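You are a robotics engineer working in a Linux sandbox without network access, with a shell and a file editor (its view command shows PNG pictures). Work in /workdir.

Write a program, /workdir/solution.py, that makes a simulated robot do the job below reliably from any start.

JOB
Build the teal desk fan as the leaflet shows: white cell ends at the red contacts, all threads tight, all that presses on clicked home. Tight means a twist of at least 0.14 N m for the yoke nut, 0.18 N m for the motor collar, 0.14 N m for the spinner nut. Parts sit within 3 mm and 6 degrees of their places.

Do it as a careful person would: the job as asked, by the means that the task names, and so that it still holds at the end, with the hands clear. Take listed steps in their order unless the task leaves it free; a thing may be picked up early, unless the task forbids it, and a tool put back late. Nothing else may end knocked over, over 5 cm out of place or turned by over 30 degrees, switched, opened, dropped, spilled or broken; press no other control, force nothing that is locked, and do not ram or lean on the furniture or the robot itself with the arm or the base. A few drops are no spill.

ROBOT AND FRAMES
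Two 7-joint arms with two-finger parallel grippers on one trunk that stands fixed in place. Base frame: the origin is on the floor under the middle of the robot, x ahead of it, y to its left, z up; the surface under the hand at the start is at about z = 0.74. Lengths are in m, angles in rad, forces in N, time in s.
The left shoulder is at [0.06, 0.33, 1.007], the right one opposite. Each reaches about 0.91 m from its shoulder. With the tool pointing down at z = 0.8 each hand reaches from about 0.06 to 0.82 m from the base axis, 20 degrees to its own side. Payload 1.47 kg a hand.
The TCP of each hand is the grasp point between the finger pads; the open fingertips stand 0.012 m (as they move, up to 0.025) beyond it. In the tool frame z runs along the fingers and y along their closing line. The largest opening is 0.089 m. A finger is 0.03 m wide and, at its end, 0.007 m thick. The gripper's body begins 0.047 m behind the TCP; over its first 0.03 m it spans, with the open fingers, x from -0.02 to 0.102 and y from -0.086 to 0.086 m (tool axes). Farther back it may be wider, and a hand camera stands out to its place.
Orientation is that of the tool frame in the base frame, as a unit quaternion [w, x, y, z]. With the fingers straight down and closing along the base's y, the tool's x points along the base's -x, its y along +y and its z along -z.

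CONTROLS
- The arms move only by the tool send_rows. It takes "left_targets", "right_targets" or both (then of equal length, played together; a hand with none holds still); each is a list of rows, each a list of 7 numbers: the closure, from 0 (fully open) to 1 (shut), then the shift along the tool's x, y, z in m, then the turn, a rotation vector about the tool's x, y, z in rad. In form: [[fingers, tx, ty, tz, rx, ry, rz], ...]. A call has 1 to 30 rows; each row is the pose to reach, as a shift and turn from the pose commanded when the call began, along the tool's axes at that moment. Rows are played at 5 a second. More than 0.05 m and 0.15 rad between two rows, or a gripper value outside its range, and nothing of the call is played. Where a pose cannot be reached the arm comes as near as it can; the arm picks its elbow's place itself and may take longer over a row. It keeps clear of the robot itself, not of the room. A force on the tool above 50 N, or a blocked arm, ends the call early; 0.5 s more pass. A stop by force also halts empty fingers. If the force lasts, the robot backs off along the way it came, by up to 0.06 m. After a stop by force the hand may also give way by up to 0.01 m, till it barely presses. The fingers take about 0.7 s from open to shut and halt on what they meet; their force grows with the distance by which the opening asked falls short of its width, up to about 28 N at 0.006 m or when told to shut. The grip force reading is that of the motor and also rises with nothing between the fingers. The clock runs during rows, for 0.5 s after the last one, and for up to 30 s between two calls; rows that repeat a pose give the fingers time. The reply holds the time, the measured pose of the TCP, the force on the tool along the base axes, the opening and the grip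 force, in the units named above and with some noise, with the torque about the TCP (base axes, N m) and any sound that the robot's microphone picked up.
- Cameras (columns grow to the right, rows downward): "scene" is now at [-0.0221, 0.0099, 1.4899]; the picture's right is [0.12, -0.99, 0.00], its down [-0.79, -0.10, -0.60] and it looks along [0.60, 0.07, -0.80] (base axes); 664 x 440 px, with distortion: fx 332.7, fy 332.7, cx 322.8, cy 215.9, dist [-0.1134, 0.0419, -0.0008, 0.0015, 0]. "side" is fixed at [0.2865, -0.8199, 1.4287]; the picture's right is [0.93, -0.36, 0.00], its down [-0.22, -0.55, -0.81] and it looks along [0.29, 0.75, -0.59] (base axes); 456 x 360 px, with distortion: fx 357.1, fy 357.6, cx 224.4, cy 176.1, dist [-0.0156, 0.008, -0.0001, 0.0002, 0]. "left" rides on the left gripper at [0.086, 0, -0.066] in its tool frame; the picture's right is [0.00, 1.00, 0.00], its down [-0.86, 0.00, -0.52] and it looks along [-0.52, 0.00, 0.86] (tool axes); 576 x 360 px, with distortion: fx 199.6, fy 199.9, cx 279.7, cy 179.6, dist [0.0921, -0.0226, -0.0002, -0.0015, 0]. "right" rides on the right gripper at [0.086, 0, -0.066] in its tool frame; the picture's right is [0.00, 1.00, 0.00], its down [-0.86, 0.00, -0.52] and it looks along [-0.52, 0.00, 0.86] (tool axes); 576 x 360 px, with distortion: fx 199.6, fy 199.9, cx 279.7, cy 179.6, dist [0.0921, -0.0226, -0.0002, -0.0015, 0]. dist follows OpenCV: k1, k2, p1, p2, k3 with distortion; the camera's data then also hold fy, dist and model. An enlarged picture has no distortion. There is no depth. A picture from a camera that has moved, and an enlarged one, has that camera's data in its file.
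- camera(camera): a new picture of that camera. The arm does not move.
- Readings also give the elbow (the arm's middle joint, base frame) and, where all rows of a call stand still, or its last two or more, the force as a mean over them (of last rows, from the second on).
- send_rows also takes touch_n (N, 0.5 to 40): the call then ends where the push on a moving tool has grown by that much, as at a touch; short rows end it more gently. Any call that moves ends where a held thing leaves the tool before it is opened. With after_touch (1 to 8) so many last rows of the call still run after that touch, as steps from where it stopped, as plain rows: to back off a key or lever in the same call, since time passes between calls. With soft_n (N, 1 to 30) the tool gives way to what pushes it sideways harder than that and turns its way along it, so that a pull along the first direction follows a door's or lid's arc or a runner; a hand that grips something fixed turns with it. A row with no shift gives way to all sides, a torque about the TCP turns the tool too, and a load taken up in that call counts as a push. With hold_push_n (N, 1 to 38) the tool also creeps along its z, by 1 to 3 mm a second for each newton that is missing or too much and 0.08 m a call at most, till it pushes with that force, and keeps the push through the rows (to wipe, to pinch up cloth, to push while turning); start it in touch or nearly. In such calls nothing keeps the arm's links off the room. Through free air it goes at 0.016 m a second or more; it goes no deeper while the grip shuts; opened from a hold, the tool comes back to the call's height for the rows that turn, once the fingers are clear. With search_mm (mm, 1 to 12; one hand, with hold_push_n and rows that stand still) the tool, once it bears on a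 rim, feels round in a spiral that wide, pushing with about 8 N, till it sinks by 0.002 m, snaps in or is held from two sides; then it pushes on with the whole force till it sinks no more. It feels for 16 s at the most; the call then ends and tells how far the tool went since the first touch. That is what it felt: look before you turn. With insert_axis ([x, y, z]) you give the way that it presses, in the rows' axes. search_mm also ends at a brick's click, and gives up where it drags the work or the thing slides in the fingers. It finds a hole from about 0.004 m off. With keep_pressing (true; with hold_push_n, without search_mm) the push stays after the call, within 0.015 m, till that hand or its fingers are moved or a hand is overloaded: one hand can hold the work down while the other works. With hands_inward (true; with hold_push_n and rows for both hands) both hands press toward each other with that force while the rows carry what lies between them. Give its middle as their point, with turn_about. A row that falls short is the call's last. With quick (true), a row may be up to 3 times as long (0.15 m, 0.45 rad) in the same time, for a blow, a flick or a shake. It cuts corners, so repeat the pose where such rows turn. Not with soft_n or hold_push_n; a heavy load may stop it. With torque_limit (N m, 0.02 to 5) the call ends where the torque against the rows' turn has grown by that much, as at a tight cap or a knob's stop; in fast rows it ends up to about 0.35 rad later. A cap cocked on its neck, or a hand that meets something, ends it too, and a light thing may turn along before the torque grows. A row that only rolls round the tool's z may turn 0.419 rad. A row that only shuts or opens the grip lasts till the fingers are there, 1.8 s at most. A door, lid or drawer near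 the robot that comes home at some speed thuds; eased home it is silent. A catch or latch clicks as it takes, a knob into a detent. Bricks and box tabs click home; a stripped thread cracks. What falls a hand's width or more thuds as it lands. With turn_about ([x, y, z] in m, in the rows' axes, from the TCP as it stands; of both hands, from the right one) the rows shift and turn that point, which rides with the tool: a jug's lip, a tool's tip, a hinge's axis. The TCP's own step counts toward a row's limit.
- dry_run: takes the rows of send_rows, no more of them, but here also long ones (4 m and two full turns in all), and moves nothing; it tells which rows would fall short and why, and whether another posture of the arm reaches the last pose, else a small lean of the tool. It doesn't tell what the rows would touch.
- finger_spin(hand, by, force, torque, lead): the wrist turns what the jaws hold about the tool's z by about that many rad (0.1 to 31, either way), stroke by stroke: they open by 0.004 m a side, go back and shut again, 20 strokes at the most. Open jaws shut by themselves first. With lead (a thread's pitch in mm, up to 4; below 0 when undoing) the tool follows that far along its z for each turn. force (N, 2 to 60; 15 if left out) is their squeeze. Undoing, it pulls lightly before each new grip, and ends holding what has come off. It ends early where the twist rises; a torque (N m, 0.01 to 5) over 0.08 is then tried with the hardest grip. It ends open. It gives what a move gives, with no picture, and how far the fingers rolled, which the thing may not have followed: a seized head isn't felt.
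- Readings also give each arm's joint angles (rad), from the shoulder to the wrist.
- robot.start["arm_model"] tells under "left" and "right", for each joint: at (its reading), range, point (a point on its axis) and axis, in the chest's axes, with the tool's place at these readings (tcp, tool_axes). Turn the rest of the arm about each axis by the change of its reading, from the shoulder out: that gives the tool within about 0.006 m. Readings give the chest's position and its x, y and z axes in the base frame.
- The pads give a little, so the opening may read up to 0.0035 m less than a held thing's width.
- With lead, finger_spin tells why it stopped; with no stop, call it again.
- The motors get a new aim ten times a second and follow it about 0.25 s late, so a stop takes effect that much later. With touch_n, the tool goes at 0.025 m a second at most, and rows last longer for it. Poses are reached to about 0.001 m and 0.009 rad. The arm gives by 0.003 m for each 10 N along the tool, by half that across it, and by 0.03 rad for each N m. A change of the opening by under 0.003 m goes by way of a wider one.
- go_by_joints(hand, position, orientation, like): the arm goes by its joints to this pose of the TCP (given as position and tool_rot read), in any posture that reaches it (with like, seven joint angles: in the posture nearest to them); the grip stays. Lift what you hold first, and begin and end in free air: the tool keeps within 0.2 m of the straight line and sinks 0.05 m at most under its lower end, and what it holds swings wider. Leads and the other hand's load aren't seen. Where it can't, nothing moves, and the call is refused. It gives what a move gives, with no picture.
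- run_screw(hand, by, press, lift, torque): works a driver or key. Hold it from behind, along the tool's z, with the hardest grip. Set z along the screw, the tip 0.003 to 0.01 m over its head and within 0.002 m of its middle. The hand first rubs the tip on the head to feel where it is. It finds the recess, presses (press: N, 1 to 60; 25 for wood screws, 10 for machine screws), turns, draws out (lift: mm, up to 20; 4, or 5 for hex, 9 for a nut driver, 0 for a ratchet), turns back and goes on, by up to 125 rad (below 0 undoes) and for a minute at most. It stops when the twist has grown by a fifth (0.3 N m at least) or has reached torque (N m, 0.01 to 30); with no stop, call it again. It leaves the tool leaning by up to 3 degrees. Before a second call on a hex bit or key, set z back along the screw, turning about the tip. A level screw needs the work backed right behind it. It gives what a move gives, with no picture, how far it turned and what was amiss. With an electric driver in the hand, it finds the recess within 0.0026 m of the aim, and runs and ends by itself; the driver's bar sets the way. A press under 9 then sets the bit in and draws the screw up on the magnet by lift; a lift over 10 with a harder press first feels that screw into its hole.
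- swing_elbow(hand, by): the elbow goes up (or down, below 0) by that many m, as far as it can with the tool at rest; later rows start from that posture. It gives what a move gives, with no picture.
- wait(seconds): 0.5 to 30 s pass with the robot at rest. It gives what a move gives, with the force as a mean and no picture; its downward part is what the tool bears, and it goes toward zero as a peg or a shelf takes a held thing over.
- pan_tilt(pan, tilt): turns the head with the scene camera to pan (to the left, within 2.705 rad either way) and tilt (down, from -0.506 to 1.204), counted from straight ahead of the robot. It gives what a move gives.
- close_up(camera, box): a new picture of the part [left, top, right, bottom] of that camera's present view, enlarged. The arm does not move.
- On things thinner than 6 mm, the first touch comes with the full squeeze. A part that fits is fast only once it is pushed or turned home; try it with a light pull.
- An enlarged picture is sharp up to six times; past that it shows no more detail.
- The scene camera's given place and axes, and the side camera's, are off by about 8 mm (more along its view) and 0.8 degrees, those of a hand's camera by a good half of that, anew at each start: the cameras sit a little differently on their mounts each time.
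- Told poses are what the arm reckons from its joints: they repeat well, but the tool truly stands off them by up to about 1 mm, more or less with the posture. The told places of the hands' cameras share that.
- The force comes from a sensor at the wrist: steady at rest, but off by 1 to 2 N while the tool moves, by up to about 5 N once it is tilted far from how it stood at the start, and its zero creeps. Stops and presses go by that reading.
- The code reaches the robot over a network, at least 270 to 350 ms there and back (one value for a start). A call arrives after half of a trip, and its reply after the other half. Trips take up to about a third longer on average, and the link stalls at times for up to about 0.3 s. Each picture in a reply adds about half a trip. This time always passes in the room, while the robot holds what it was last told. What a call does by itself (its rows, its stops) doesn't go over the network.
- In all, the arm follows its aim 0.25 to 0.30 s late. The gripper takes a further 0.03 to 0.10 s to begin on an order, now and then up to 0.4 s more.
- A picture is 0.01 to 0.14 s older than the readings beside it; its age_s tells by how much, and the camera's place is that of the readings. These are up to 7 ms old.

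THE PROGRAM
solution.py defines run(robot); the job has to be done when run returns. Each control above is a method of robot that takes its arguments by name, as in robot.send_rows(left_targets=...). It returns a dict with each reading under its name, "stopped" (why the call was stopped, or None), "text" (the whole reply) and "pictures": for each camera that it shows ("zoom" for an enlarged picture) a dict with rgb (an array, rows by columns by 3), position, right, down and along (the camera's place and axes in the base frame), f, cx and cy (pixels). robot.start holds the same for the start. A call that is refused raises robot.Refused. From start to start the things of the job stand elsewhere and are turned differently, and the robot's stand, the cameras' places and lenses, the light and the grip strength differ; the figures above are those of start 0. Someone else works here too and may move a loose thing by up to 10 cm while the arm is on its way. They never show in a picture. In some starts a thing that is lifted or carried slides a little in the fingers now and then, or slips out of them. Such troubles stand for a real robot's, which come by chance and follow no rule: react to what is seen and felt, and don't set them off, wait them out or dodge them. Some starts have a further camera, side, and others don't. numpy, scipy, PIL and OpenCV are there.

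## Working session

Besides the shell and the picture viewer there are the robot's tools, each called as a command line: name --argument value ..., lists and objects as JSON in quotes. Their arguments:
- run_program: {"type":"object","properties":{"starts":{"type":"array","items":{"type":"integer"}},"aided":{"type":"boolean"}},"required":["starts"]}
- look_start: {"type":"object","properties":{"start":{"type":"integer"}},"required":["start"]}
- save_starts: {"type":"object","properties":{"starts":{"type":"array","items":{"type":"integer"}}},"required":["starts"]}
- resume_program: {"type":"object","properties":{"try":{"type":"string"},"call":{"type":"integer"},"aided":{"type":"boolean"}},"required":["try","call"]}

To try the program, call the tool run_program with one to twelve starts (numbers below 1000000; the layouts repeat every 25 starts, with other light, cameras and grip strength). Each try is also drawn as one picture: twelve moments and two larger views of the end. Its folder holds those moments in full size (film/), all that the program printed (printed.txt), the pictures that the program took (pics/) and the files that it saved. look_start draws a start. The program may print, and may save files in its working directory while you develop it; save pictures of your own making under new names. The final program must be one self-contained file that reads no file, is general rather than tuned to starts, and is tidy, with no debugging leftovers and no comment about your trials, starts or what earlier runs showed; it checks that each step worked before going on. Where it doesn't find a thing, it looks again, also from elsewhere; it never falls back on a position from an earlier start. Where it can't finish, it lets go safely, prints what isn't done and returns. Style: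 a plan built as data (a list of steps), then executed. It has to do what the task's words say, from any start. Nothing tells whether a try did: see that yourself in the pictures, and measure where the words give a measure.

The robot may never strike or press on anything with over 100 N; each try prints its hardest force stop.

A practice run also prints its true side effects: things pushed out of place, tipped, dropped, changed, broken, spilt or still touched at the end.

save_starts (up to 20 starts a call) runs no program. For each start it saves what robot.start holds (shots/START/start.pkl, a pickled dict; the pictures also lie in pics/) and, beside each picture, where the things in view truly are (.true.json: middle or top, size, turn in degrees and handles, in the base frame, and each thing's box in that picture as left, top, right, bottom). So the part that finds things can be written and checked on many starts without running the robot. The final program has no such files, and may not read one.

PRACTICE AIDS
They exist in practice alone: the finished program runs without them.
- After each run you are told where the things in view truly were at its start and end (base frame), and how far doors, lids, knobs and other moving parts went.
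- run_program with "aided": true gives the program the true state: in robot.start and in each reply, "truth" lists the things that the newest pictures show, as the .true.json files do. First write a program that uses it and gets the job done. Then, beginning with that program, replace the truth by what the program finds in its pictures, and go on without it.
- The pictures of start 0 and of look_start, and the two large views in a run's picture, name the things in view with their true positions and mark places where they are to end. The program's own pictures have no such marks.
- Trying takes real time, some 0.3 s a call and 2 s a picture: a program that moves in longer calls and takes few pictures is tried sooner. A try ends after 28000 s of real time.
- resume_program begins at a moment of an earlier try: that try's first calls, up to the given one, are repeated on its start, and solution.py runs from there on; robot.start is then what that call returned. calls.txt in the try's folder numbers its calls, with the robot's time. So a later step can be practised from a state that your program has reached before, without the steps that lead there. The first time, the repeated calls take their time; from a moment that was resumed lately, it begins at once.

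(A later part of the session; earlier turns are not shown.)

```bash
cd /workdir/src; cat handler.py
```

```text
# --------------------------------------------------------------------------
# Handling: getting about, picking up, setting down
# --------------------------------------------------------------------------

SIDES = (0.0, 0.9, -0.9)


class Handler:
    def __init__(self, robot):
        self.world = World()
        self.eyes = Eyes(robot, self.world)
        self.arms = [Arm(robot, "left"), Arm(robot, "right")]
        self.site = np.array([0.41, 0.0, TABLE_Z])
        self.failed = []

    # Getting about

    @staticmethod
    def lifted(arm, T, level):
        """The pose raised to a level, and drawn in or straightened as far as the arm needs."""
        T = raised(T, max(0.0, level - T[2, 3]))
        inward, upright = (arm.shoulder - T[:3, 3]) * (1, 1, 0), rotvec(inv(T) @ tool_down(0, 0, 0, heading_of(T)))
        ways = (way for k in range(20) for way in (shifted(T, inward * 0.02 * k), T @ pose(rotvec=upright * 0.05 * k)))
        return next((way for way in ways if arm.solve(way) is not None), None)

    def passable(self, arm, start, end, need):
        """Whether the way by the joints from start to end keeps clear of everything."""
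        load, but = ((arm.held.shape, arm.hold), [arm.held]) if arm.held else (None, [])
        first, last = (self.world.room(arm, arm.links(q)[0], arm.gap, but, load, q) for q in (start, end))
        count = int(max(np.abs(end - start)[:6].max() / 0.035, abs(end[6] - start[6]) / 0.15)) + 2
        for q in np.linspace(start, end, count + 1)[1:-1]:
            for thing, distance in self.world.room(arm, arm.links(q)[0], arm.gap, but, load, q).items():
                if distance < max(0, min(need, first.get(thing, FAR) - 1.5 * MM, last.get(thing, FAR) - 1.5 * MM)):
                    return False
        return True

    def route(self, arm, goal, need):
        """Stops on a clear way to a goal that lie above its ends, as low as will do."""
        for level in (0, 0.83, 0.86, 0.89, 0.92, 0.95, 0.98, 1.02, 1.06, 1.12, 1.2):
            up, over = (self.lifted(arm, T, level) if level > T[2, 3] + 0.01 else None for T in (arm.pose, goal))
            for stops in ([over], [up], [up, over]) if level else ([],):
                if any(T is None or self.room_now(arm, T) < need for T in stops):
                    continue
                joints = [arm.joints] + [arm.solve(T) for T in stops + [goal]]
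                if all(self.passable(arm, a, b, need) for a, b in zip(joints, joints[1:])):
                    return stops + [goal]
        return None

    def way_out(self, arm, start, joints, need=8 * MM):
        """Stops, found by steps at random, that lead from start to where the arm can swing to its rest."""
        chance, ways, rest = np.random.default_rng(0), [([], start, joints)], arm.solve(arm.rest)
        if self.passable(arm, joints, rest, need):
            return []
        for _ in range(300):
            way, T, joints = ways[int(len(ways) * chance.random() ** 2)]
            size = chance.uniform(0.02, 0.12)
            stop = shifted(backed(T, size * chance.random()), size * (UP + chance.normal(size=3)) / 2)
            stop = stop @ pose(rotvec=1.5 * size * chance.normal(size=3))
            there = arm.solve(stop)
            if self.room_now(arm, stop) > max(0, min(need, self.room_now(arm, T))) and self.passable(arm, joints, there, need):
                if self.passable(arm, there, rest, need):
                    return way + [stop]
                ways.append((way + [stop], stop, there))
        raise Trouble(f"the {arm.side} arm has no clear way")

    def room_now(self, arm, T, gap=None):
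        load, but = ((arm.held.shape, arm.hold), [arm.held]) if arm.held else (None, [])
        return self.world.least_room(arm, T, gap or arm.gap, but, load)

    def draw_clear(self, arm):
        """Lifts a hand straight up from between things."""
        heights = np.arange(0, 0.14, 0.015)
        height = next((h for h in heights if self.room_now(arm, raised(arm.aim, h)) > 8 * MM), 0)
        if height:
            self.check(arm, arm.follow(raised(arm.aim, height)))

    def open_up(self, arm):
        """Opens an empty hand fully if there is room."""
        if not arm.held and arm.closure and self.room_now(arm, arm.pose, OPEN) > 8 * MM:
            arm.follow(OPEN)

    def travel(self, arm, goal):
        """Brings a hand to a pose in free air by a clear way, with the other arm out of its way."""
        for other in self.arms:
            if other is not arm and goal is not arm.rest:
                self.park(other)
        if arm.solve(goal) is None:
            raise Trouble(f"the {arm.side} arm cannot reach its next place")
        self.draw_clear(arm)
        stops = self.route(arm, goal, 0.02) or self.route(arm, goal, 0.008)
        if not stops:
            stops = self.way_out(arm, arm.pose, arm.joints) + [arm.rest]
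            stops += [] if goal is arm.rest else self.way_out(arm, goal, arm.solve(goal))[::-1] + [goal]
        for T in stops:
            self.check(arm, arm.swing(T))
        self.open_up(arm)

    def park(self, arm):
        if norm(arm.pose[:3, 3] - arm.rest[:3, 3]) > 0.02:
            self.travel(arm, arm.rest)

    def park_both(self):
        for arm in self.arms:
            self.park(arm)

    @staticmethod
    def check_hold(arm, reply):
        """Raises Trouble if the part has left the hand."""
        if arm.held and (arm.gap < arm.width - 4.5 * MM or "left the tool" in str(reply["stopped"])):
            part, arm.held = arm.held, None
            part.lose(arm.pose[:3, 3])
            raise Trouble(f"the {part.name} has slipped out of the fingers")

    def check(self, arm, reply):
        """Raises Trouble if the part has left the hand or a move was cut short."""
        self.check_hold(arm, reply)
        if reply["stopped"]:
            raise Trouble(f"the {arm.side} arm was stopped: {reply['stopped']}")

    # The hand cameras

    def calibrate(self, arm, part):
        pictures = []
        self.park(next(other for other in self.arms if other is not arm))
        toward = math.atan2(*(part.middle - arm.shoulder)[1::-1])
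        for roll, ahead, aside in ((-2.4, 0.05, 0.0), (-0.8, 0.02, 0.05), (0.8, 0.07, -0.05), (2.4, 0.03, 0.0)):
            T = tool_down(*part.middle[:2], TABLE_Z + 0.14, toward + roll * arm.sign) @ pose((ahead - 0.05, aside, 0))
            views = (self.lifted(arm, T, TABLE_Z + height) for height in (0.14, 0.17, 0.2))
            T = next((T for T in views if T is not None and self.world.least_room(arm, T, OPEN) > 0.015), None)
            if T is not None:
                self.travel(arm, T)
                pictures.append(arm.photo(bounds(part.shape, part.pose, part.doubt + 0.015)))
        self.eyes.calibrate(arm, part, pictures)
        self.eyes.glance(arm.photo(), self.world.seen_from_afar())

    # Picking up

    def reachable(self, parts, grasps):
        """Those of grasps(arm, part) that an arm can reach, whatever stands in their way, unless they failed twice."""
        for arm, part in itertools.product(self.arms, parts):
            for grasp in grasps(arm, part) if arm.sign * part.middle[1] > -0.14 and arm.calibrated else ():
                joints = arm.solve(grasp.tool)
                lookout = None if joints is None else arm.solve(grasp.lookout)
                if lookout is not None and abs(joints[6] - lookout[6]) < 1 and grasp.width + grasp.slack < OPEN:
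                    grasp.cost += 0.1 * joints[6] ** 2 + 0.3 * abs(joints[4]) + 5 * max(0, 0.8 - joints[3])
                    failures = sum(grasp.resembles(other) for other in self.failed)
                    grasp.cost += 2 * norm(grasp.tool[:2, 3] - arm.shoulder[:2]) + 4 * failures
                    if failures < 2:
                        yield grasp

    def hindrances(self, grasp):
        """What is in the way of a grasp; sets how far the fingers open for it, and adds the cost of a tight fit."""
        arm, part, movable = grasp.arm, grasp.part, set(self.world.loose()) - {grasp.part}
        for spare, need, cost in ((8, 2, 0.0), (4, 2, 0.5), (2.2, 2, 1.5), (1.5, -0.5, 6.0)):
            grasp.gap, least = min(OPEN, grasp.width + grasp.slack + 2 * spare * MM), {}
            stops = [(backed(grasp.tool, back), grasp.gap) for back in (0, 0.025, 0.05)]
            for stop in stops + [(grasp.lookout, OPEN), (raised(grasp.tool, 0.02), grasp.width, [part])]:
                for thing, distance in self.world.room(arm, *stop).items():
                    if thing in self.world.kit(part):
                        distance += thing.doubt + 2 * MM
                    if thing or distance < 2 * MM:
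                        least[thing] = min(least.get(thing, FAR), distance if thing else -FAR)
                blocking = {thing for thing, distance in least.items() if distance < need * MM}
                if not blocking <= movable:
                    break
            if not blocking:
                grasp.cost += cost + 1.5 * ramp(min([FAR] + [least[thing] for thing in least if thing is not part]), 0.015, 0)
                break
        return blocking

    def best_grasp(self, grasps):
        best = None
        for grasp in sorted(grasps, key=lambda grasp: grasp.cost):
            if best and grasp.cost >= best.cost:
                break
            if not self.hindrances(grasp) and (not best or grasp.cost < best.cost):
                best = grasp
        return best

    def look_at(self, arm, part):
        """Measures a loose part from where the hand is."""
        picture = arm.photo(bounds(part.shape, part.pose, part.doubt + 0.035))
        if not part.fallen:
            radius = 1.5 * part.doubt + 8 * MM
            sight = self.eyes.spot(part, picture, radius)
            if (part.unsure or sight.score < LIKELY) and not part.aslant:
                sight = self.eyes.spot(part, picture, radius + 8 * MM, any_way=True)
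            if sight.score < LIKELY and sight.agreement * sight.share < 0.65:
                part.lose()
                raise Trouble(f"the {part.name} is not where it was seen")
            self.eyes.settle(part, sight.pose)
            part.unsure, part.aslant = False, part.shape is CELL and self.world.on_rack(part.pose)
        self.eyes.glance(picture, self.world.seen_from_afar())
        if part.aslant:
            here = arm.aim
            aside = max((here @ pose((0, 0.05 * k, -0.01)) for k in BOTH), key=lambda T: self.world.least_room(arm, T, OPEN))
            self.check(arm, arm.follow(aside))
            sight = self.eyes.triangulate(part, [picture, arm.photo(bounds(part.shape, part.pose, 0.02))])
            self.check(arm, arm.follow(here))
            part.pose, part.doubt = sight.pose, 0.0
            if part.fallen and sight.score + sight.agreement < CONVINCING - 0.25:
                part.lose()
                raise Trouble(f"the {part.name} does not lie as it seemed to")

    def pick(self, options):
        """Picks a part up by the best of the grasps that options() gives, as seen from close by."""
        grasp = self.best_grasp(options())
        for _ in range(4):
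            if grasp is None:
                return None
            arm, part, lookout = grasp.arm, grasp.part, grasp.lookout
            self.failed.append(grasp)
            self.travel(arm, lookout)
            self.look_at(arm, part)
            self.failed.pop()
            grasps = list(options())
            for other in grasps:
                turn = norm(rotvec(inv(lookout) @ other.tool))
                other.near = other.arm is arm and other.part is part and turn < 0.5 and norm((other.lookout - lookout)[:3, 3]) < 0.04
                other.cost += turn if other.near else 3
            grasp = self.best_grasp(grasps)
            if grasp and grasp.near:
                self.failed.append(grasp)
                self.take(grasp)
                self.failed.pop()
                self.check(arm, arm.follow(raised(arm.aim, 0.025)))
                return arm
        return None

    def take(self, grasp):
        """Brings the fingers down round a part and shuts them."""
        arm, part = grasp.arm, grasp.part
        stopped = arm.follow(grasp.gap, backed(grasp.tool, grasp.depth + 8 * MM), touch_n=7)["stopped"]
        if not stopped:
            picture = self.eyes.among_others(part, arm.photo(bounds(part.shape, part.pose, 0.015)))
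            sight = fit(part.shape, [picture], part.pose, on_level(part.shape, 2 * MM, 0.02, part.pose), 2 * MM)
            trace("last look", part.name, sight.agreement, sight.share, sight.values * 1000, sight, picture, part.shape)
            if sight.agreement < 0.3:
                arm.follow(grasp.lookout, OPEN)
                part.doubt = 0.03
                raise Trouble(f"the {part.name} is no longer under the hand")
            stopped = arm.follow(grasp.tool, touch_n=7)["stopped"] or arm.follow(0.0)["stopped"]
        trace("shut", part.name, arm.gap * 1000, grasp.width * 1000, arm.force, stopped)
        if stopped or not -4 * MM < arm.gap - grasp.width < grasp.slack + 1.5 * MM:
            arm.follow(grasp.gap, grasp.lookout, OPEN)
            part.doubt, part.unsure = 0.01, True
            raise Trouble(f"the fingers did not get the {part.name}")
        arm.held, arm.hold, arm.width = part, inv(arm.pose) @ grasp.tool @ grasp.hold, grasp.width
        arm.hold[1, 3] = grasp.hold[1, 3]
        part.unsure, part.aslant, part.fallen = part.fallen or toppled(part.pose), False, False

    def feel(self, arm):
        """Looks how the part sits in the fingers: as it was taken, unless it has clearly slid, turned or swung."""
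        part, shape = arm.held, arm.held.shape
        picture = arm.photo(bounds(shape, arm.pose @ arm.hold, 12 * MM))
        T, pads = arm.pose @ arm.hold, arm.pose @ pose((0, 0, fingertip(arm.width) - 5 * MM))
        spin, upright = 0.004 * bool(shape.period), flat(*pads[:3, 3], heading_of(pads))
        lower = raised(T, -2.5 * MM)
        sights = [(0.0, fit(shape, [picture], T, (2 * MM, 0.6 * MM, 0.3 * MM, 0.001, 0.003, spin), 2 * MM, pads)),
                  (0.12, fit_widely(shape, picture, lower, (0.3 * MM, 0.6 * MM, 2.5 * MM, 0.001, 0.003, spin), upright)),
                  (0.33, fit_widely(shape, picture, lower, (2 * MM, 0.6 * MM, 2 * MM, 0.002, 0.08, 2 * spin), pads))]
        if shape in HELD_BY_A_ROUND:
            sights.append((0.18, fit_widely(shape, picture, T, (2 * MM, 0.6 * MM, 2 * MM, 0.002, 0.003, 0.05), pads)))
        ratings = [(sight.agreement > AGREED) * (sight.agreement - handicap) for handicap, sight in sights]
        sight = sights[np.argmax(ratings)][1]
        trace("held", part.name, ("firm", "SUNK", "SWUNG", "TURNED")[np.argmax(ratings)], *(one.agreement for _, one in sights),
              twist(inv(pads) @ sight.pose @ inv(T) @ pads) * 1000, sight, picture, shape)
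        if sight.agreement > AGREED:
            arm.hold = inv(arm.pose) @ sight.pose

    # Finding what is lost

    def two_views(self, centre, radius, side):
        """Two pictures of a place, from above and a hand's width apart; none if no hand can get there."""
        for arm in sorted((arm for arm in self.arms if arm.calibrated), key=lambda arm: norm(arm.shoulder - centre)):
            toward = math.atan2(*(centre - arm.shoulder)[1::-1])
            for turn, height, lean in itertools.product((side, 0), radius + np.array([0.14, 0.18, 0.22, 0.28]), (0.45, 0.65, 0.9)):
                T = tool_down(*centre, toward + turn, lean)
                T = shifted(T, -T[:3, :3] @ (arm.mount[:3, 3] + arm.mount[:3, 2] * height))
                first, second = (T @ pose((0, 0.045 * k, 0)) for k in BOTH)
                room = min(self.world.least_room(arm, at, OPEN) for at in (first, T, second))
                if room > 0.015 and self.route(arm, first, 0.008):
                    region = np.vstack([grid(centre + UP * rise, radius + 0.02, radius / 3) for rise in (0, 0.05)])
                    self.travel(arm, first)
                    picture = arm.photo(region)
                    self.check(arm, arm.follow(second))
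                    return [picture, arm.photo(region)]
        return []

    def leads(self, part):
        """Where a lost part may be, the likeliest first: each a centre, a radius, a side to look from and a cone."""
        shape, floor = part.shape, self.world.places(0.01)
        large = [other.middle for other in self.world.standing([self.world.leaflet]) if other.shape.radius > 0.065]
        near = max(large, key=lambda middle: middle[2], default=self.site) if part.last_seen is None else part.last_seen
        everywhere = np.vstack([floor + UP * shape.middle[2], self.world.nooks(shape, floor, 0.01)])
        changed = [(cone.within(everywhere), cone) for cone in part.cones]
        changed = sorted((item for item in changed if len(item[0])), key=lambda item: norm((item[0].mean(0) - near)[:2]))
        for side, (places, cone) in itertools.product(SIDES, changed):
            radius = max(norm(np.ptp(places[:, :2], axis=0)) / 2, shape.radius) + 0.015
            yield (places.min(0) + places.max(0)) / 2, radius, side, cone
        self.park_both()
        side, seen = SIDES[part.searches % len(SIDES)], []
        for sight in self.eyes.candidates(part, self.eyes.overview(), self.world.places(1.5 * coarseness(shape)))[:3]:
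            trace("candidate", part.name, sight.score, apply(sight.pose, shape.middle), tilt_of(sight.pose))
            if sight.score > 0.5:
                yield apply(sight.pose, shape.middle), 0.03 + shape.radius, side, Cone()
        for places in ([near], large, self.world.places(0.17) + (0.07, 0.07, 0)):
            for place in sorted(places, key=lambda place: norm(place - near)):
                if all(norm((place - other)[:2]) > 0.04 for other in seen):
                    seen.append(place)
                    yield np.r_[place[:2], TABLE_Z], 0.12, side, Cone()

    def find(self, part):
        """Looks for a lost part, from afar and then from close by."""
        if not any(arm.calibrated for arm in self.arms):
            return self.eyes.survey()
        for centre, radius, side, cone in self.leads(part):
            pictures = self.two_views(centre, min(radius, 0.16), side)
            trace("VIEWS", part.name, centre, radius, cone, pictures)
            if pictures:
                self.eyes.glance(pictures[0], [other for other in self.world.loose() if not other.fallen], 0.025)
                if any(look(part, pictures, centre, radius, cone) for look in (self.eyes.on_mat, self.eyes.on_things)):
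                    return

    # Setting down

    def let_go(self, arm, T, spare=5 * MM):
        """Opens the fingers a little and draws them off the part, which is left at T."""
        part, arm.held = arm.held, None
        part.pose, part.doubt, part.pixel = T, 0.0, None
        back = fingertip(arm.width) - apply(arm.hold, part.shape.corners)[:, 2].min() + 0.025
        self.check(arm, arm.follow(min(OPEN, max(arm.width, arm.gap) + 2 * spare), backed(arm.aim, back)))
        self.open_up(arm)

    @staticmethod
    def releasing(arm, T):
        """The tool pose that puts the held part at T, or as near above it as the hand can come."""
        tool = T @ inv(arm.hold)
        lowest = min(hand_corners(tool, gap)[:, 2].min() for gap in (arm.width, min(OPEN, arm.width + 0.01)))
        return raised(tool, max(0.0, TABLE_Z + MM - lowest))

    def set_down(self, arm, T):
        """Sets what the hand holds on the bench at T."""
        self.travel(arm, raised(self.releasing(arm, T), 0.025))
        self.feel(arm)
        tool = self.releasing(arm, T)
        if not arm.follow(raised(tool, 0.02), raised(tool, 5 * MM), touch_n=6)["stopped"]:
            arm.follow(raised(tool, -7 * MM), touch_n=3, step=3 * MM)
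        trace("set down", (arm.pose - tool)[:3, 3] * 1000, arm.force)
        part = arm.held
        if (arm.pose - tool)[2, 3] > 4.5 * MM:
            self.world.taken.append(T[:3, 3])
            self.check(arm, arm.follow(raised(tool, 0.04)))
            raise Trouble(f"something lies under the {part.name}")
        self.let_go(arm, T)
        part.unsure |= toppled(T)
        part.doubt = 0.012 if part.unsure else 3 * MM

    def handy(self, part, T):
        """Whether a hand could take the part that is now held again from T, to fit it or to stand it up."""
        part.pose, part.doubt = T, 5 * MM
        grasps = righting_grasps if toppled(T) else functools.partial(named_grasps, grips=FITTING_GRIPS[part.shape])
        return any(not self.hindrances(grasp) for grasp in self.reachable([part], grasps))

    def resting_place(self, arm, rest=None):
        """A free place on the bench for what the hand holds, lying like rest, from which a hand can take it again."""
        part = arm.held
        if rest is None:
            rest = arm.pose @ arm.hold
            rest = rest if toppled(rest) and part.shape is not CELL else np.eye(4)
        rest = grounded(part.shape, rest)
        places = self.world.places(0.02)
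        reach = np.linalg.norm(places[:, :2] - arm.shoulder[:2], axis=1)
        radius = np.linalg.norm(apply(rest, part.shape.corners)[:, :2], axis=1).max()
        free = self.world.free_floor(places, [part]) - radius
        off_site = np.linalg.norm(places - self.site, axis=1) - radius
        cost = np.abs(reach - 0.5) + 4 * np.maximum(0, 0.07 - free) + 3 * np.maximum(0, 0.2 - off_site)
        cost += 0.3 * np.linalg.norm(places - arm.pose[:3, 3], axis=1) + np.maximum(0, -arm.sign * places[:, 1])
        usable = (free > 0.02) & (off_site > 0.12) & (reach > 0.33) & (reach < 0.68)
        heading = heading_of(rest @ inv(arm.hold))
        for place in places[usable][np.argsort(cost[usable])][:200:2]:
            toward = math.atan2(*(place - arm.shoulder)[1::-1])
            for turn in (0, 0.5, -0.5, 1.2, -1.2, 2.0, -2.0, 2.7, -2.7):
                T = flat(*place, toward + turn - heading) @ rest
                tool = self.releasing(arm, T)
                rooms = (self.world.room(arm, at, OPEN, [part]) for at in (tool, raised(tool, 0.02), backed(tool, 0.06)))
                clear = all(distance > (0.015 if thing else 0) for room in rooms for thing, distance in room.items())
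                if clear and self.handy(part, T):
                    return T
        raise Trouble(f"there is no free place for the {part.name}")

    def stand_up(self, part):
        """Turns a toppled part back by a quarter turn, if a hand can get at it for that."""
        arm = self.pick(lambda: self.reachable([part], righting_grasps))
        if arm:
            lean = max(RIGHTING_LEANS, key=lambda lean: abs(lean - lean_of(arm.pose)))
            rest = tool_down(0, 0, 0, 0, lean) @ arm.hold
            self.set_down(arm, self.resting_place(arm, rest if toppled(rest) else np.eye(4)))
        return arm

    def fetch(self, part, depth=0):
        """Brings a part that is too far off or hemmed in to a free place, after whatever is in the way."""
        def options(awkward=True):
            return self.reachable([part], functools.partial(fetching_grasps, awkward=awkward))

        arm = self.pick(functools.partial(options, awkward=False))
        if not arm:
            self.park_both()
            self.eyes.check_leaflet()
            arm = self.pick(options)
        if arm:
            return self.set_down(arm, self.resting_place(arm))
        loose = set(self.world.loose()) - {part}
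        blocking = [things for things in map(self.hindrances, sorted(options(), key=lambda grasp: grasp.cost)) if things <= loose]
        if not blocking or depth > 1:
            raise Trouble(f"the {part.name} cannot be reached")
        for other in min(blocking, key=len):
            self.fetch(other, depth + 1)
```

```bash
cd /workdir/src; cat eyes.py world.py
```

```text
# --------------------------------------------------------------------------
# Looking: the survey of the bench, close looks, and the hand cameras' mounts
# --------------------------------------------------------------------------

LIKELY = 0.55
AGREED = 0.5
CONVINCING = 1.3
MOUNT_SPREAD = (5 * MM, 5 * MM, 8 * MM, 0.012, 0.012, 0.012)


def plausibility(sight):
    """Where it fits about as well either way, a part is taken to stand upright."""
    return sight.score - 0.05 * toppled(sight.pose)


class Cone:
    """What a camera sees within some pixels of its picture; without these, everything."""

    def __init__(self, picture=None, pixels=None):
        self.eye, self.walls = np.zeros(3), np.zeros((0, 3))
        if picture:
            hull = cv2.convexHull(pixels)[:, 0]
            rays = np.c_[(hull - picture.centre) / picture.f, np.ones(len(hull))] @ picture.camera[:3, :3].T
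            self.eye, self.walls = picture.camera[:3, 3], np.cross(rays, np.roll(rays, -1, 0))

    def within(self, places, rise=0.0):
        return places[np.all((places + UP * rise - self.eye) @ self.walls.T > 0, 1)]


class Eyes:
    def __init__(self, robot, world):
        self.robot, self.world = robot, world
        self.scene = Camera(robot, "scene")
        self.survey_view, self.landmarks, self.noted = None, [], None

    def find_bench(self):
        """Finds the leaflet and, by it, the bench."""
        self.robot.pan_tilt(pan=0.0, tilt=0.9)
        picture = self.scene.photo()
        start = search(LEAFLET, picture, grid((0.85, 0, TABLE_Z), 0.25, 0.01), yaws=(-0.05, 0, 0.05), keep=1)[0]
        self.world.leaflet.pose = fit(LEAFLET, [picture], start, on_level(LEAFLET), 0.02).pose
        picture.screen(LEAFLET, self.world.leaflet.pose)
        places = grid(apply(self.world.leaflet.pose, (-0.22, 0, 0)), 0.1, 0.01)
        start = search(BENCH, picture, places, yaws=(-0.02, 0, 0.02), keep=1)[0]
        self.world.bench = fit(BENCH, [picture], start, on_level(BENCH), 0.02).pose

    def check_leaflet(self):
        """Measures the leaflet's place anew, with what has been learnt about the scene camera."""
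        leaflet = self.world.leaflet
        picture = self.scene.photo(bounds(LEAFLET, leaflet.pose, 0.03))
        sight = fit(LEAFLET, [picture], leaflet.pose, on_level(LEAFLET), 0.02)
        sight = fit(LEAFLET, [picture], sight.pose, on_level(LEAFLET), 0.012)
        trace("leaflet", "", sight.agreement, sight.values * 1000, sight, picture, LEAFLET)
        if sight.agreement > AGREED - 0.05:
            leaflet.pose, leaflet.doubt = sight.pose, 3 * MM

    def overview(self):
        """The whole bench as the scene camera shows it."""
        corners = [[(x + i, y + k, z) for i in (0, 0.42) for k in (0, 0.42) for z in (0, 0.03)]
                   for x in (-0.42, -0.02) for y in (-0.6, -0.21, 0.18)]
        tiles = [self.scene.enlarge(apply(self.world.bench, tile)) for tile in corners]
        return Picture(mosaic(tiles), self.scene.correction, self.scene.cast)

    def survey(self):
        """Looks over the whole bench for all parts."""
        picture = self.overview()
        self.survey_view = picture.view()
        for part in self.world.parts.values():
            part.pose = None
        self.sort_out(picture, list(self.world.parts.values()))
        for part in self.world.standing([self.world.leaflet]):
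            part.pixel, part.doubt = picture.project(part.middle), 0.012

    def changes(self):
        """Cones round what looks different to the scene camera than at the last call."""
        picture = self.scene.photo()
        before, self.noted = self.noted, np.sqrt(picture.smooth + 10).astype(np.float16)
        change = np.linalg.norm(np.float32(self.noted - (self.noted if before is None else before)), axis=2)
        changed = cv2.dilate(np.uint8(change > max(0.7, 8 * np.median(change))), np.ones((7, 7)))
        outlines = cv2.findContours(changed, cv2.RETR_EXTERNAL, cv2.CHAIN_APPROX_SIMPLE)[0]
        trace("CHANGES", float(np.median(change)) * 10, [(*cv2.boundingRect(o), cv2.contourArea(o)) for o in outlines], picture, change)
        return tuple(Cone(picture, outline) for outline in outlines if cv2.contourArea(outline) > 80)

    def candidates(self, part, picture, places):
        """What could be a lost part that lies any way on the mat, best first."""
        view = picture.view()
        for other in self.world.standing():
            view.screen(other.shape, other.pose)
        sights = [sight for rest in rests(part.shape) for sight in sightings(part.shape, view, places, rest, 3)]
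        return sorted(sights, key=lambda sight: -plausibility(sight))

    def on_mat(self, part, pictures, centre, radius, cone):
        """Looks in two pictures for a lost part on the mat; tells whether both show it in the same place."""
        places = cone.within(grid((*centre[:2], TABLE_Z), radius, 1.5 * coarseness(part.shape)), part.shape.middle[2])
        for sight in self.candidates(part, pictures[0], places)[:3] if len(places) else ():
            trace("on mat", part.name, sight.score, sight.agreement, apply(sight.pose, part.shape.middle), tilt_of(sight.pose), sight, pictures[0], part.shape)
            if sight.score > LIKELY + 0.05 and sight.agreement > AGREED - 0.05:
                part.pose, part.doubt, part.unsure = sight.pose, 2 * MM, True
                other = self.spot(part, pictures[1], 6 * MM)
                if other.score > LIKELY + 0.05 and norm(apply(other.pose, part.shape.middle) - part.middle) < 2.5 * MM:
                    return True
                part.pose = None
        return False

    def on_things(self, part, pictures, centre, radius, cone):
        """Looks in two pictures for a lost part that rests on other things; tells whether they show it."""
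        shape, views = part.shape, [picture.view(cluttered=True) for picture in pictures]
        for other, view in itertools.product(self.world.standing(), views):
            view.screen(other.shape, other.pose)
        tolerance = max(shape.radius / 8, 2 * MM)
        places = cone.within(self.world.nooks(shape, grid((*centre[:2], TABLE_Z), radius, 1.5 * tolerance), 1.5 * tolerance))
        for sight in search_freely(shape, views, places, tolerance, functools.partial(self.world.possible, shape))[:1]:
            trace("on things", part.name, sight.score, sight.agreement, sight.share, apply(sight.pose, shape.middle), tilt_of(sight.pose), sight, views[0], shape)
            if sight.score + sight.agreement > CONVINCING - 0.05 * part.searches:
                part.pose, part.doubt, part.aslant, part.fallen = sight.pose, MM, True, True
        return part.pose is not None

    def sort_out(self, picture, wanted):
        """Gives the wanted parts the likeliest of what the picture shows, the large ones first."""
        picture.screen(LEAFLET, self.world.leaflet.pose)
        large = [part for part in wanted if part.shape.radius > 0.05 or part.shape in (CELL, RACK)]
        for group in [[part] for part in large] + [[part for part in wanted if part not in large]]:
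            seen = {shape: sightings(shape, picture, self.world.places(1.5 * coarseness(shape)), keep=2 + 4 * (len(group) > 1))
                    for shape in {part.shape for part in group}}
            while group:
                rated = [(score(part.shape, picture, sight), part, sight) for part in group for sight in seen[part.shape]]
                value, part, sight = max(rated, key=lambda item: item[0], default=(0, None, None))
                if value < (0.42 if part and part.shape in (CELL, RACK) else LIKELY):
                    break
                part.pose = sight.pose
                picture.screen(part.shape, part.pose)
                group = [other for other in group if other is not part]
                trace("seen", part.name, value, sight, picture, part.shape)
        for part in wanted:
            if part.shape is CELL and part.pose is not None and self.world.on_rack(part.pose):
                ray = picture.camera[:3, 3] - part.middle
                part.pose, part.aslant = shifted(part.pose, ray * RACK_FLOOR / ray[2]), True

    def settle(self, part, T, doubt=0.0):
        """Notes a well measured pose, and corrects by it what only the scene camera has seen."""
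        moved = part.pose is None or norm(T[:2, 3] - part.pose[:2, 3]) > 2 * part.doubt + 5 * MM
        part.pose, part.doubt = T, doubt
        pixel, part.pixel = part.pixel, None
        if pixel is None or moved:
            return
        self.landmarks.append((pixel, part.middle))
        pixels, points = (np.array(x) for x in zip(*self.landmarks))
        view = self.survey_view

        def misses(x):
            seen = view.pixels(apply(inv(view.told @ nudge(x)), points))
            return np.r_[(seen - pixels).ravel() / 1.5, x / (0.008, 0.008, 0.012, 0.014, 0.014, 0.014)]

        self.scene.correction = nudge(least_squares(misses, np.zeros(6), loss="soft_l1", x_scale=0.01).x)
        view.camera = view.told @ self.scene.correction
        for other in self.world.standing():
            if other.pixel is not None:
                ray = view.camera[:3, :3] @ np.r_[(other.pixel - view.centre) / view.f, 1]
                middle = view.camera[:3, 3] + ray * (other.middle[2] - view.camera[2, 3]) / ray[2]
                other.pose = shifted(other.pose, middle - other.middle)
                other.doubt = min(other.doubt, 2 * MM + 0.02 * np.linalg.norm(points - middle, axis=1).min())

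    def among_others(self, part, picture):
        """The picture, with the well known things near a part noted in it."""
        view = picture.view(cluttered=part.aslant)
        for other in self.world.standing([part]):
            if other.doubt < 5 * MM and other.shape is not RACK and norm(other.middle - part.middle) < 0.25:
                view.screen(other.shape, other.pose)
        return view

    def spot(self, part, picture, radius, any_way=False):
        """Finds a loose part within radius of where it is thought to lie."""
        view, shape = self.among_others(part, picture), part.shape
        centre = np.r_[part.middle[:2], TABLE_Z]
        places = grid(centre, radius, 1.5 * coarseness(shape))
        ways = rests(shape) if any_way else [shifted(part.pose, -centre)]
        poses = [T for rest in ways for T in search(shape, view, places, rest, keep=2 + 2 * (radius > 0.04))]
        sights = sorted((polish(shape, view, T) for T in poses), key=lambda sight: -plausibility(sight))
        if any_way and shape in UNDERSIDES and abs(sights[0].pose[2, 2]) > 0.9:
            upright, inverted = (next(sight for sight in sights if k * sight.pose[2, 2] > 0.9) for k in (1, -1))
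            mark = fit(UNDERSIDES[shape], [view], inverted.pose, on_level(shape, 0.5 * MM, 0.02), MM)
            trace("underside", part.name, mark.agreement, mark.share, upright.score, inverted.score)
            sights = [inverted if mark.agreement > 0.6 else upright]
        sight = sights[0]
        trace("spot", part.name, sight.score, sight, view, shape)
        return sight

    def locate(self, part, picture, start=None):
        """Fits a fitted part's place on its level, where the other parts of the fan may hide it."""
        view, shape, start = picture.view(), part.shape, part.pose if start is None else start
        for other in self.world.fan():
            if other is not part:
                view.screen(other.shape, other.pose)
        sight = fit_widely(shape, view, start, on_level(shape, 2 * MM, 0.025))
        if sight.agreement < AGREED:
            wider = fit_widely(shape, view, start, on_level(shape, 4 * MM, 0.07))
            sight = max(sight, fit_widely(shape, view, wider.pose, on_level(shape, MM, 0.01)), key=lambda one: one.agreement)
        if sight.doubt[5] > 0.008:
            sight.pose[:3, :3] = start[:3, :3]
        trace("locate", part.name, sight.agreement, sight.share, twist(inv(part.pose) @ sight.pose) * 1000, sight.doubt[5] * 1000, sight, view, shape)
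        return sight

    def find_fan(self):
        """Finds the fan with the scene camera."""
        shell = self.world.parts["shell"]
        part = shell if shell.fitted else self.world.parts["base"]
        picture, centre = self.overview(), np.r_[part.middle[:2], TABLE_Z]
        for other in self.world.loose():
            picture.screen(other.shape, other.pose)
        places = grid(centre, 0.12, 1.5 * coarseness(part.shape))
        poses = search(part.shape, picture, places, shifted(part.pose, -centre), np.linspace(-0.6, 0.6, 9), 4)
        sight = max((polish(part.shape, picture, T) for T in poses), key=lambda result: result.score)
        trace("fan", part.name, sight.score, twist(inv(part.pose) @ sight.pose) * 1000, sight, picture, part.shape)
        if sight.score > 0.4:
            self.world.move_fan(part, sight.pose)

    def triangulate(self, part, pictures):
        """Fits the height and slant of a part, too, from pictures taken at different places."""
        views, shape = [self.among_others(part, picture) for picture in pictures], part.shape
        frame = part.pose @ pose(shape.middle)
        ray = views[0].camera[:3, 3] - part.middle
        starts = [shifted(frame @ pose(rotvec=(0, pitch, 0)) @ pose(-shape.middle), ray / ray[2] * rise)
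                  for pitch in (-0.2, 0, 0.2) for rise in (-6 * MM, 0, 6 * MM)]
        sight = max((fit_freely(shape, views, T, 3 * MM) for T in starts), key=lambda result: result.agreement)
        trace("triangulate", part.name, sight.agreement, sight.pose[:3, 3] * 1000, tilt_of(sight.pose), sight, views[0], shape)
        return sight

    def glance(self, picture, parts, radius=0.0):
        """Improves the places of those of the parts that a picture shows well."""
        for part in parts:
            in_view = picture.shows(picture.project(bounds(part.shape, part.pose))).all()
            if in_view and picture.grain(part.middle) < 1.3 * MM:
                sight = self.spot(part, picture, max(radius, 1.5 * part.doubt + 4 * MM))
                if sight.score > 0.7 and sight.share > 0.8:
                    self.settle(part, sight.pose, 1.5 * MM)

    def calibrate(self, arm, part, pictures):
        """Works out how a hand's camera sits from pictures of one part taken from several sides."""
        sights = [self.spot(part, picture, 0.04) for picture in pictures]
        views = [(picture, sight) for picture, sight in zip(pictures, sights) if sight.score > 0.45]
        if len(views) < 3:
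            part.lose()
            raise Trouble(f"the {arm.side} hand's camera does not show the {part.name}")
        start = views[0][1].pose
        marks = bounds(part.shape, np.eye(4))
        spread = np.array([*on_level(part.shape), *MOUNT_SPREAD])

        def placing(x):
            return [inv(picture.told @ nudge(x[6:])) @ start @ nudge(x[:6]) for picture, _ in views]

        def misses(x):
            return np.concatenate([x] + [(picture.pixels(apply(place, marks)) - picture.project(apply(sight.pose, marks))).ravel() / 8
                                         for (picture, sight), place in zip(views, placing(x * spread))])

        rough = least_squares(misses, np.zeros(12), loss="soft_l1").x * spread
        pictures = [picture for picture, _ in views]
        sight_line = np.mean([apply(place, part.shape.middle) for place in placing(rough)], 0)
        guesses = [rough + np.r_[np.zeros(6), sight_line / norm(sight_line) * depth * MM, 0, 0, 0] for depth in range(-12, 13, 3)]
        for _ in range(2):
            results = [(adjust(part.shape, pictures, lambda x: placing(guess + x), spread, 2.5 * MM), guess) for guess in guesses]
            result, guess = max(results, key=lambda item: item[0].agreement)
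            agreement, values = result.agreement, guess + result.values
            guesses = [values]
        trace("calibrate", arm.side, agreement, values[6:] * 1000)
        if agreement < 0.4:
            part.lose()
            raise Trouble(f"the pictures of the {part.name} do not agree with each other")
        arm.camera.correction, arm.calibrated = nudge(values[6:]), True
        self.settle(part, start @ nudge(values[:6]))


# --------------------------------------------------------------------------
# What is where, and how much room the hands have
# --------------------------------------------------------------------------

STOCK = dict(base=BASE, shell=SHELL, drum=DRUM, grille=GRILLE, yoke=YOKE, impeller=IMPELLER,
             cell1=CELL, cell2=CELL, rack=RACK, board=BOARD, collar=COLLAR, motor=MOTOR, spinner=SPINNER,
             nut=NUT, knob1=KNOB, knob2=KNOB, cap=CAP, weight1=WEIGHT, weight2=WEIGHT, clip1=CLIP, clip2=CLIP)
FAR = 0.04


@dataclass(eq=False)
class Part:
    """A thing on the bench. It is aslant if it does not lie on the mat, and unsure if it may lie any way up.

    pixel is where the survey saw it; cones hold what had changed on the bench when it went missing.
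    """
    name: str
    shape: Shape
    pose: np.ndarray = None
    doubt: float = 0.0
    fitted: bool = False
    pixel: np.ndarray = None
    last_seen: np.ndarray = None
    aslant: bool = False
    fallen: bool = False
    unsure: bool = False
    searches: int = 0
    cones: tuple = ()

    def lose(self, near=None):
        self.last_seen = self.middle if near is None else near
        self.pose = self.pixel = None
        self.fitted = self.aslant = self.fallen = self.unsure = False
        self.searches = 0

    @property
    def middle(self):
        return apply(self.pose, self.shape.middle)


def bounds(shape, T, margin=0.0):
    """The corners of a box round a shape."""
    low, high = shape.corners.min(0) - margin, shape.corners.max(0) + margin
    return apply(T, list(itertools.product(*zip(low, high))))


class World:
    def __init__(self):
        self.parts = {name: Part(name, shape) for name, shape in STOCK.items()}
        self.leaflet = Part("leaflet", LEAFLET, doubt=0.015)
        self.bench, self.taken = None, []

    def standing(self, but=()):
        """Everything whose place is known."""
        return [part for part in (self.leaflet, *self.parts.values()) if part.pose is not None and part not in but]

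    def loose(self):
        return [part for part in self.standing() if not part.fitted and part.shape not in (LEAFLET, RACK)]

    def seen_from_afar(self):
        return [part for part in self.standing() if part.pixel is not None]

    def fan(self):
        return [part for part in self.standing() if part.fitted]

    def move_fan(self, part, T):
        """Notes that the fan stands so that this part of it is at T."""
        change = T @ inv(part.pose)
        for other in self.fan():
            other.pose = change @ other.pose

    def on_rack(self, T):
        """Whether a cell at T overlaps the rack."""
        rack = self.parts["rack"].pose
        axis = apply(T, [(x * MM, 0, 0) for x in (-22, 0, 22)])
        return rack is not None and np.all(np.abs(apply(inv(rack), axis)[:, :2]) < RACK.corners.max(0)[:2], 1).any()

    def kit(self, part):
        """A part, and what may be as close to the fingers as it is: for a cell, the rack and what lies in that."""
        if part.shape is not CELL:
            return {part}
        return {part, self.parts["rack"], *(other for other in self.loose() if other.shape is CELL and other.aslant)}

    def places(self, step):
        """A grid over the part of the bench on which things may lie."""
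        xy = np.mgrid[-0.39:0.37:step, -0.58:0.58:step].reshape(2, -1).T
        return apply(self.bench, np.c_[xy, np.zeros(len(xy))])

    def nooks(self, shape, floor, step):
        """Places over a grid on the bench for the middle of a part that rests on or against other things."""
        cloud = np.vstack([apply(thing.pose, thing.shape.cloud) for thing in self.standing([self.leaflet])])
        places = np.vstack([floor + UP * rise for rise in np.arange(5 * MM, cloud[:, 2].max() + shape.radius - TABLE_Z, step)])
        return places[np.isfinite(cKDTree(cloud).query(places, distance_upper_bound=shape.radius)[0])]

    def possible(self, shape, T):
        """Whether a shape at T keeps fairly clear of the bench and of the known things."""
        for thing in self.standing():
            if norm(thing.middle - apply(T, shape.middle)) < thing.shape.radius + shape.radius:
                there = inv(thing.pose) @ T
                if max(thing.shape.holds(apply(there, shape.core)).mean(), shape.holds(apply(inv(there), thing.shape.core)).mean()) > 0.25:
                    return False
        return lowest(shape, T) > TABLE_Z - shape.radius / 7

    def gaps(self, T, boxes, but=(), mirrored=False):
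        """How far boxes (in the frame T) are from each thing that is near."""
        back, near = inv(T), {}
        parts = self.standing(but)
        fold = (lambda points: np.c_[points[:, 0], np.abs(points[:, 1]), points[:, 2]]) if mirrored else np.asarray
        rough = box_distance(boxes, fold(apply(back, [part.middle for part in parts])))
        for part, distance in zip(parts, rough):
            if distance < part.shape.radius + FAR:
                near[part] = box_distance(boxes, fold(apply(back @ part.pose, part.shape.cloud))).min() - part.doubt
        return near

    def room(self, arm, T, gap, but=(), load=None, joints=None):
        """The room round a hand at T, with its arm and what it carries, by thing; None stands for the furniture."""
        near = self.gaps(T, hand_boxes(round(gap, 3)), but, mirrored=True)
        joints = arm.solve(T) if joints is None else joints
        if joints is None:
            return {None: -1.0}
        _, elbow, wrist = arm.links(joints)
        limb, outline = np.linspace(elbow, wrist, 6), hand_corners(T, gap)
        walls = [(BENCH.corners.max(0)[:2] - apply(inv(self.bench), points)[:, :2]).min() - thick
                 for points, thick in ((outline, 0.0), (limb, 0.065))]
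        near[None] = min(*walls, limb[:, 2].min() - TABLE_Z - 0.07, outline[:, 2].min() - TABLE_Z + 2 * MM)
        for part in self.standing(but):
            if np.linalg.norm(limb - part.middle, axis=1).min() < part.shape.radius + 0.1:
                cloud = apply(part.pose, part.shape.cloud[::3])
                near[part] = min(near.get(part, FAR), np.linalg.norm(cloud - limb[:, None], axis=2).min() - 0.065)
        if load is not None:
            shape, hold = load
            box = np.array([[shape.corners.min(0), shape.corners.max(0)]])
            for part, distance in self.gaps(T @ hold, box, but).items():
                near[part] = min(near.get(part, FAR), distance)
            near[None] = min(near[None], bounds(shape, T @ hold)[:, 2].min() - TABLE_Z)
        return near

    def least_room(self, *arguments, **options):
        return min(FAR, *self.room(*arguments, **options).values())

    def free_floor(self, places, but=()):
        """For each place on the bench, how far the nearest thing or edge is."""
        free = (BENCH.corners.max(0)[:2] - np.abs(apply(inv(self.bench), places)[:, :2])).min(1)
        for part in self.standing(but):
            tree = cKDTree(apply(part.pose, part.shape.cloud)[:, :2])
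            free = np.minimum(free, tree.query(places[:, :2])[0] - part.doubt)
        for place in self.taken:
            free = np.minimum(free, np.linalg.norm(places - place, axis=1) - 0.05)
        return free
```

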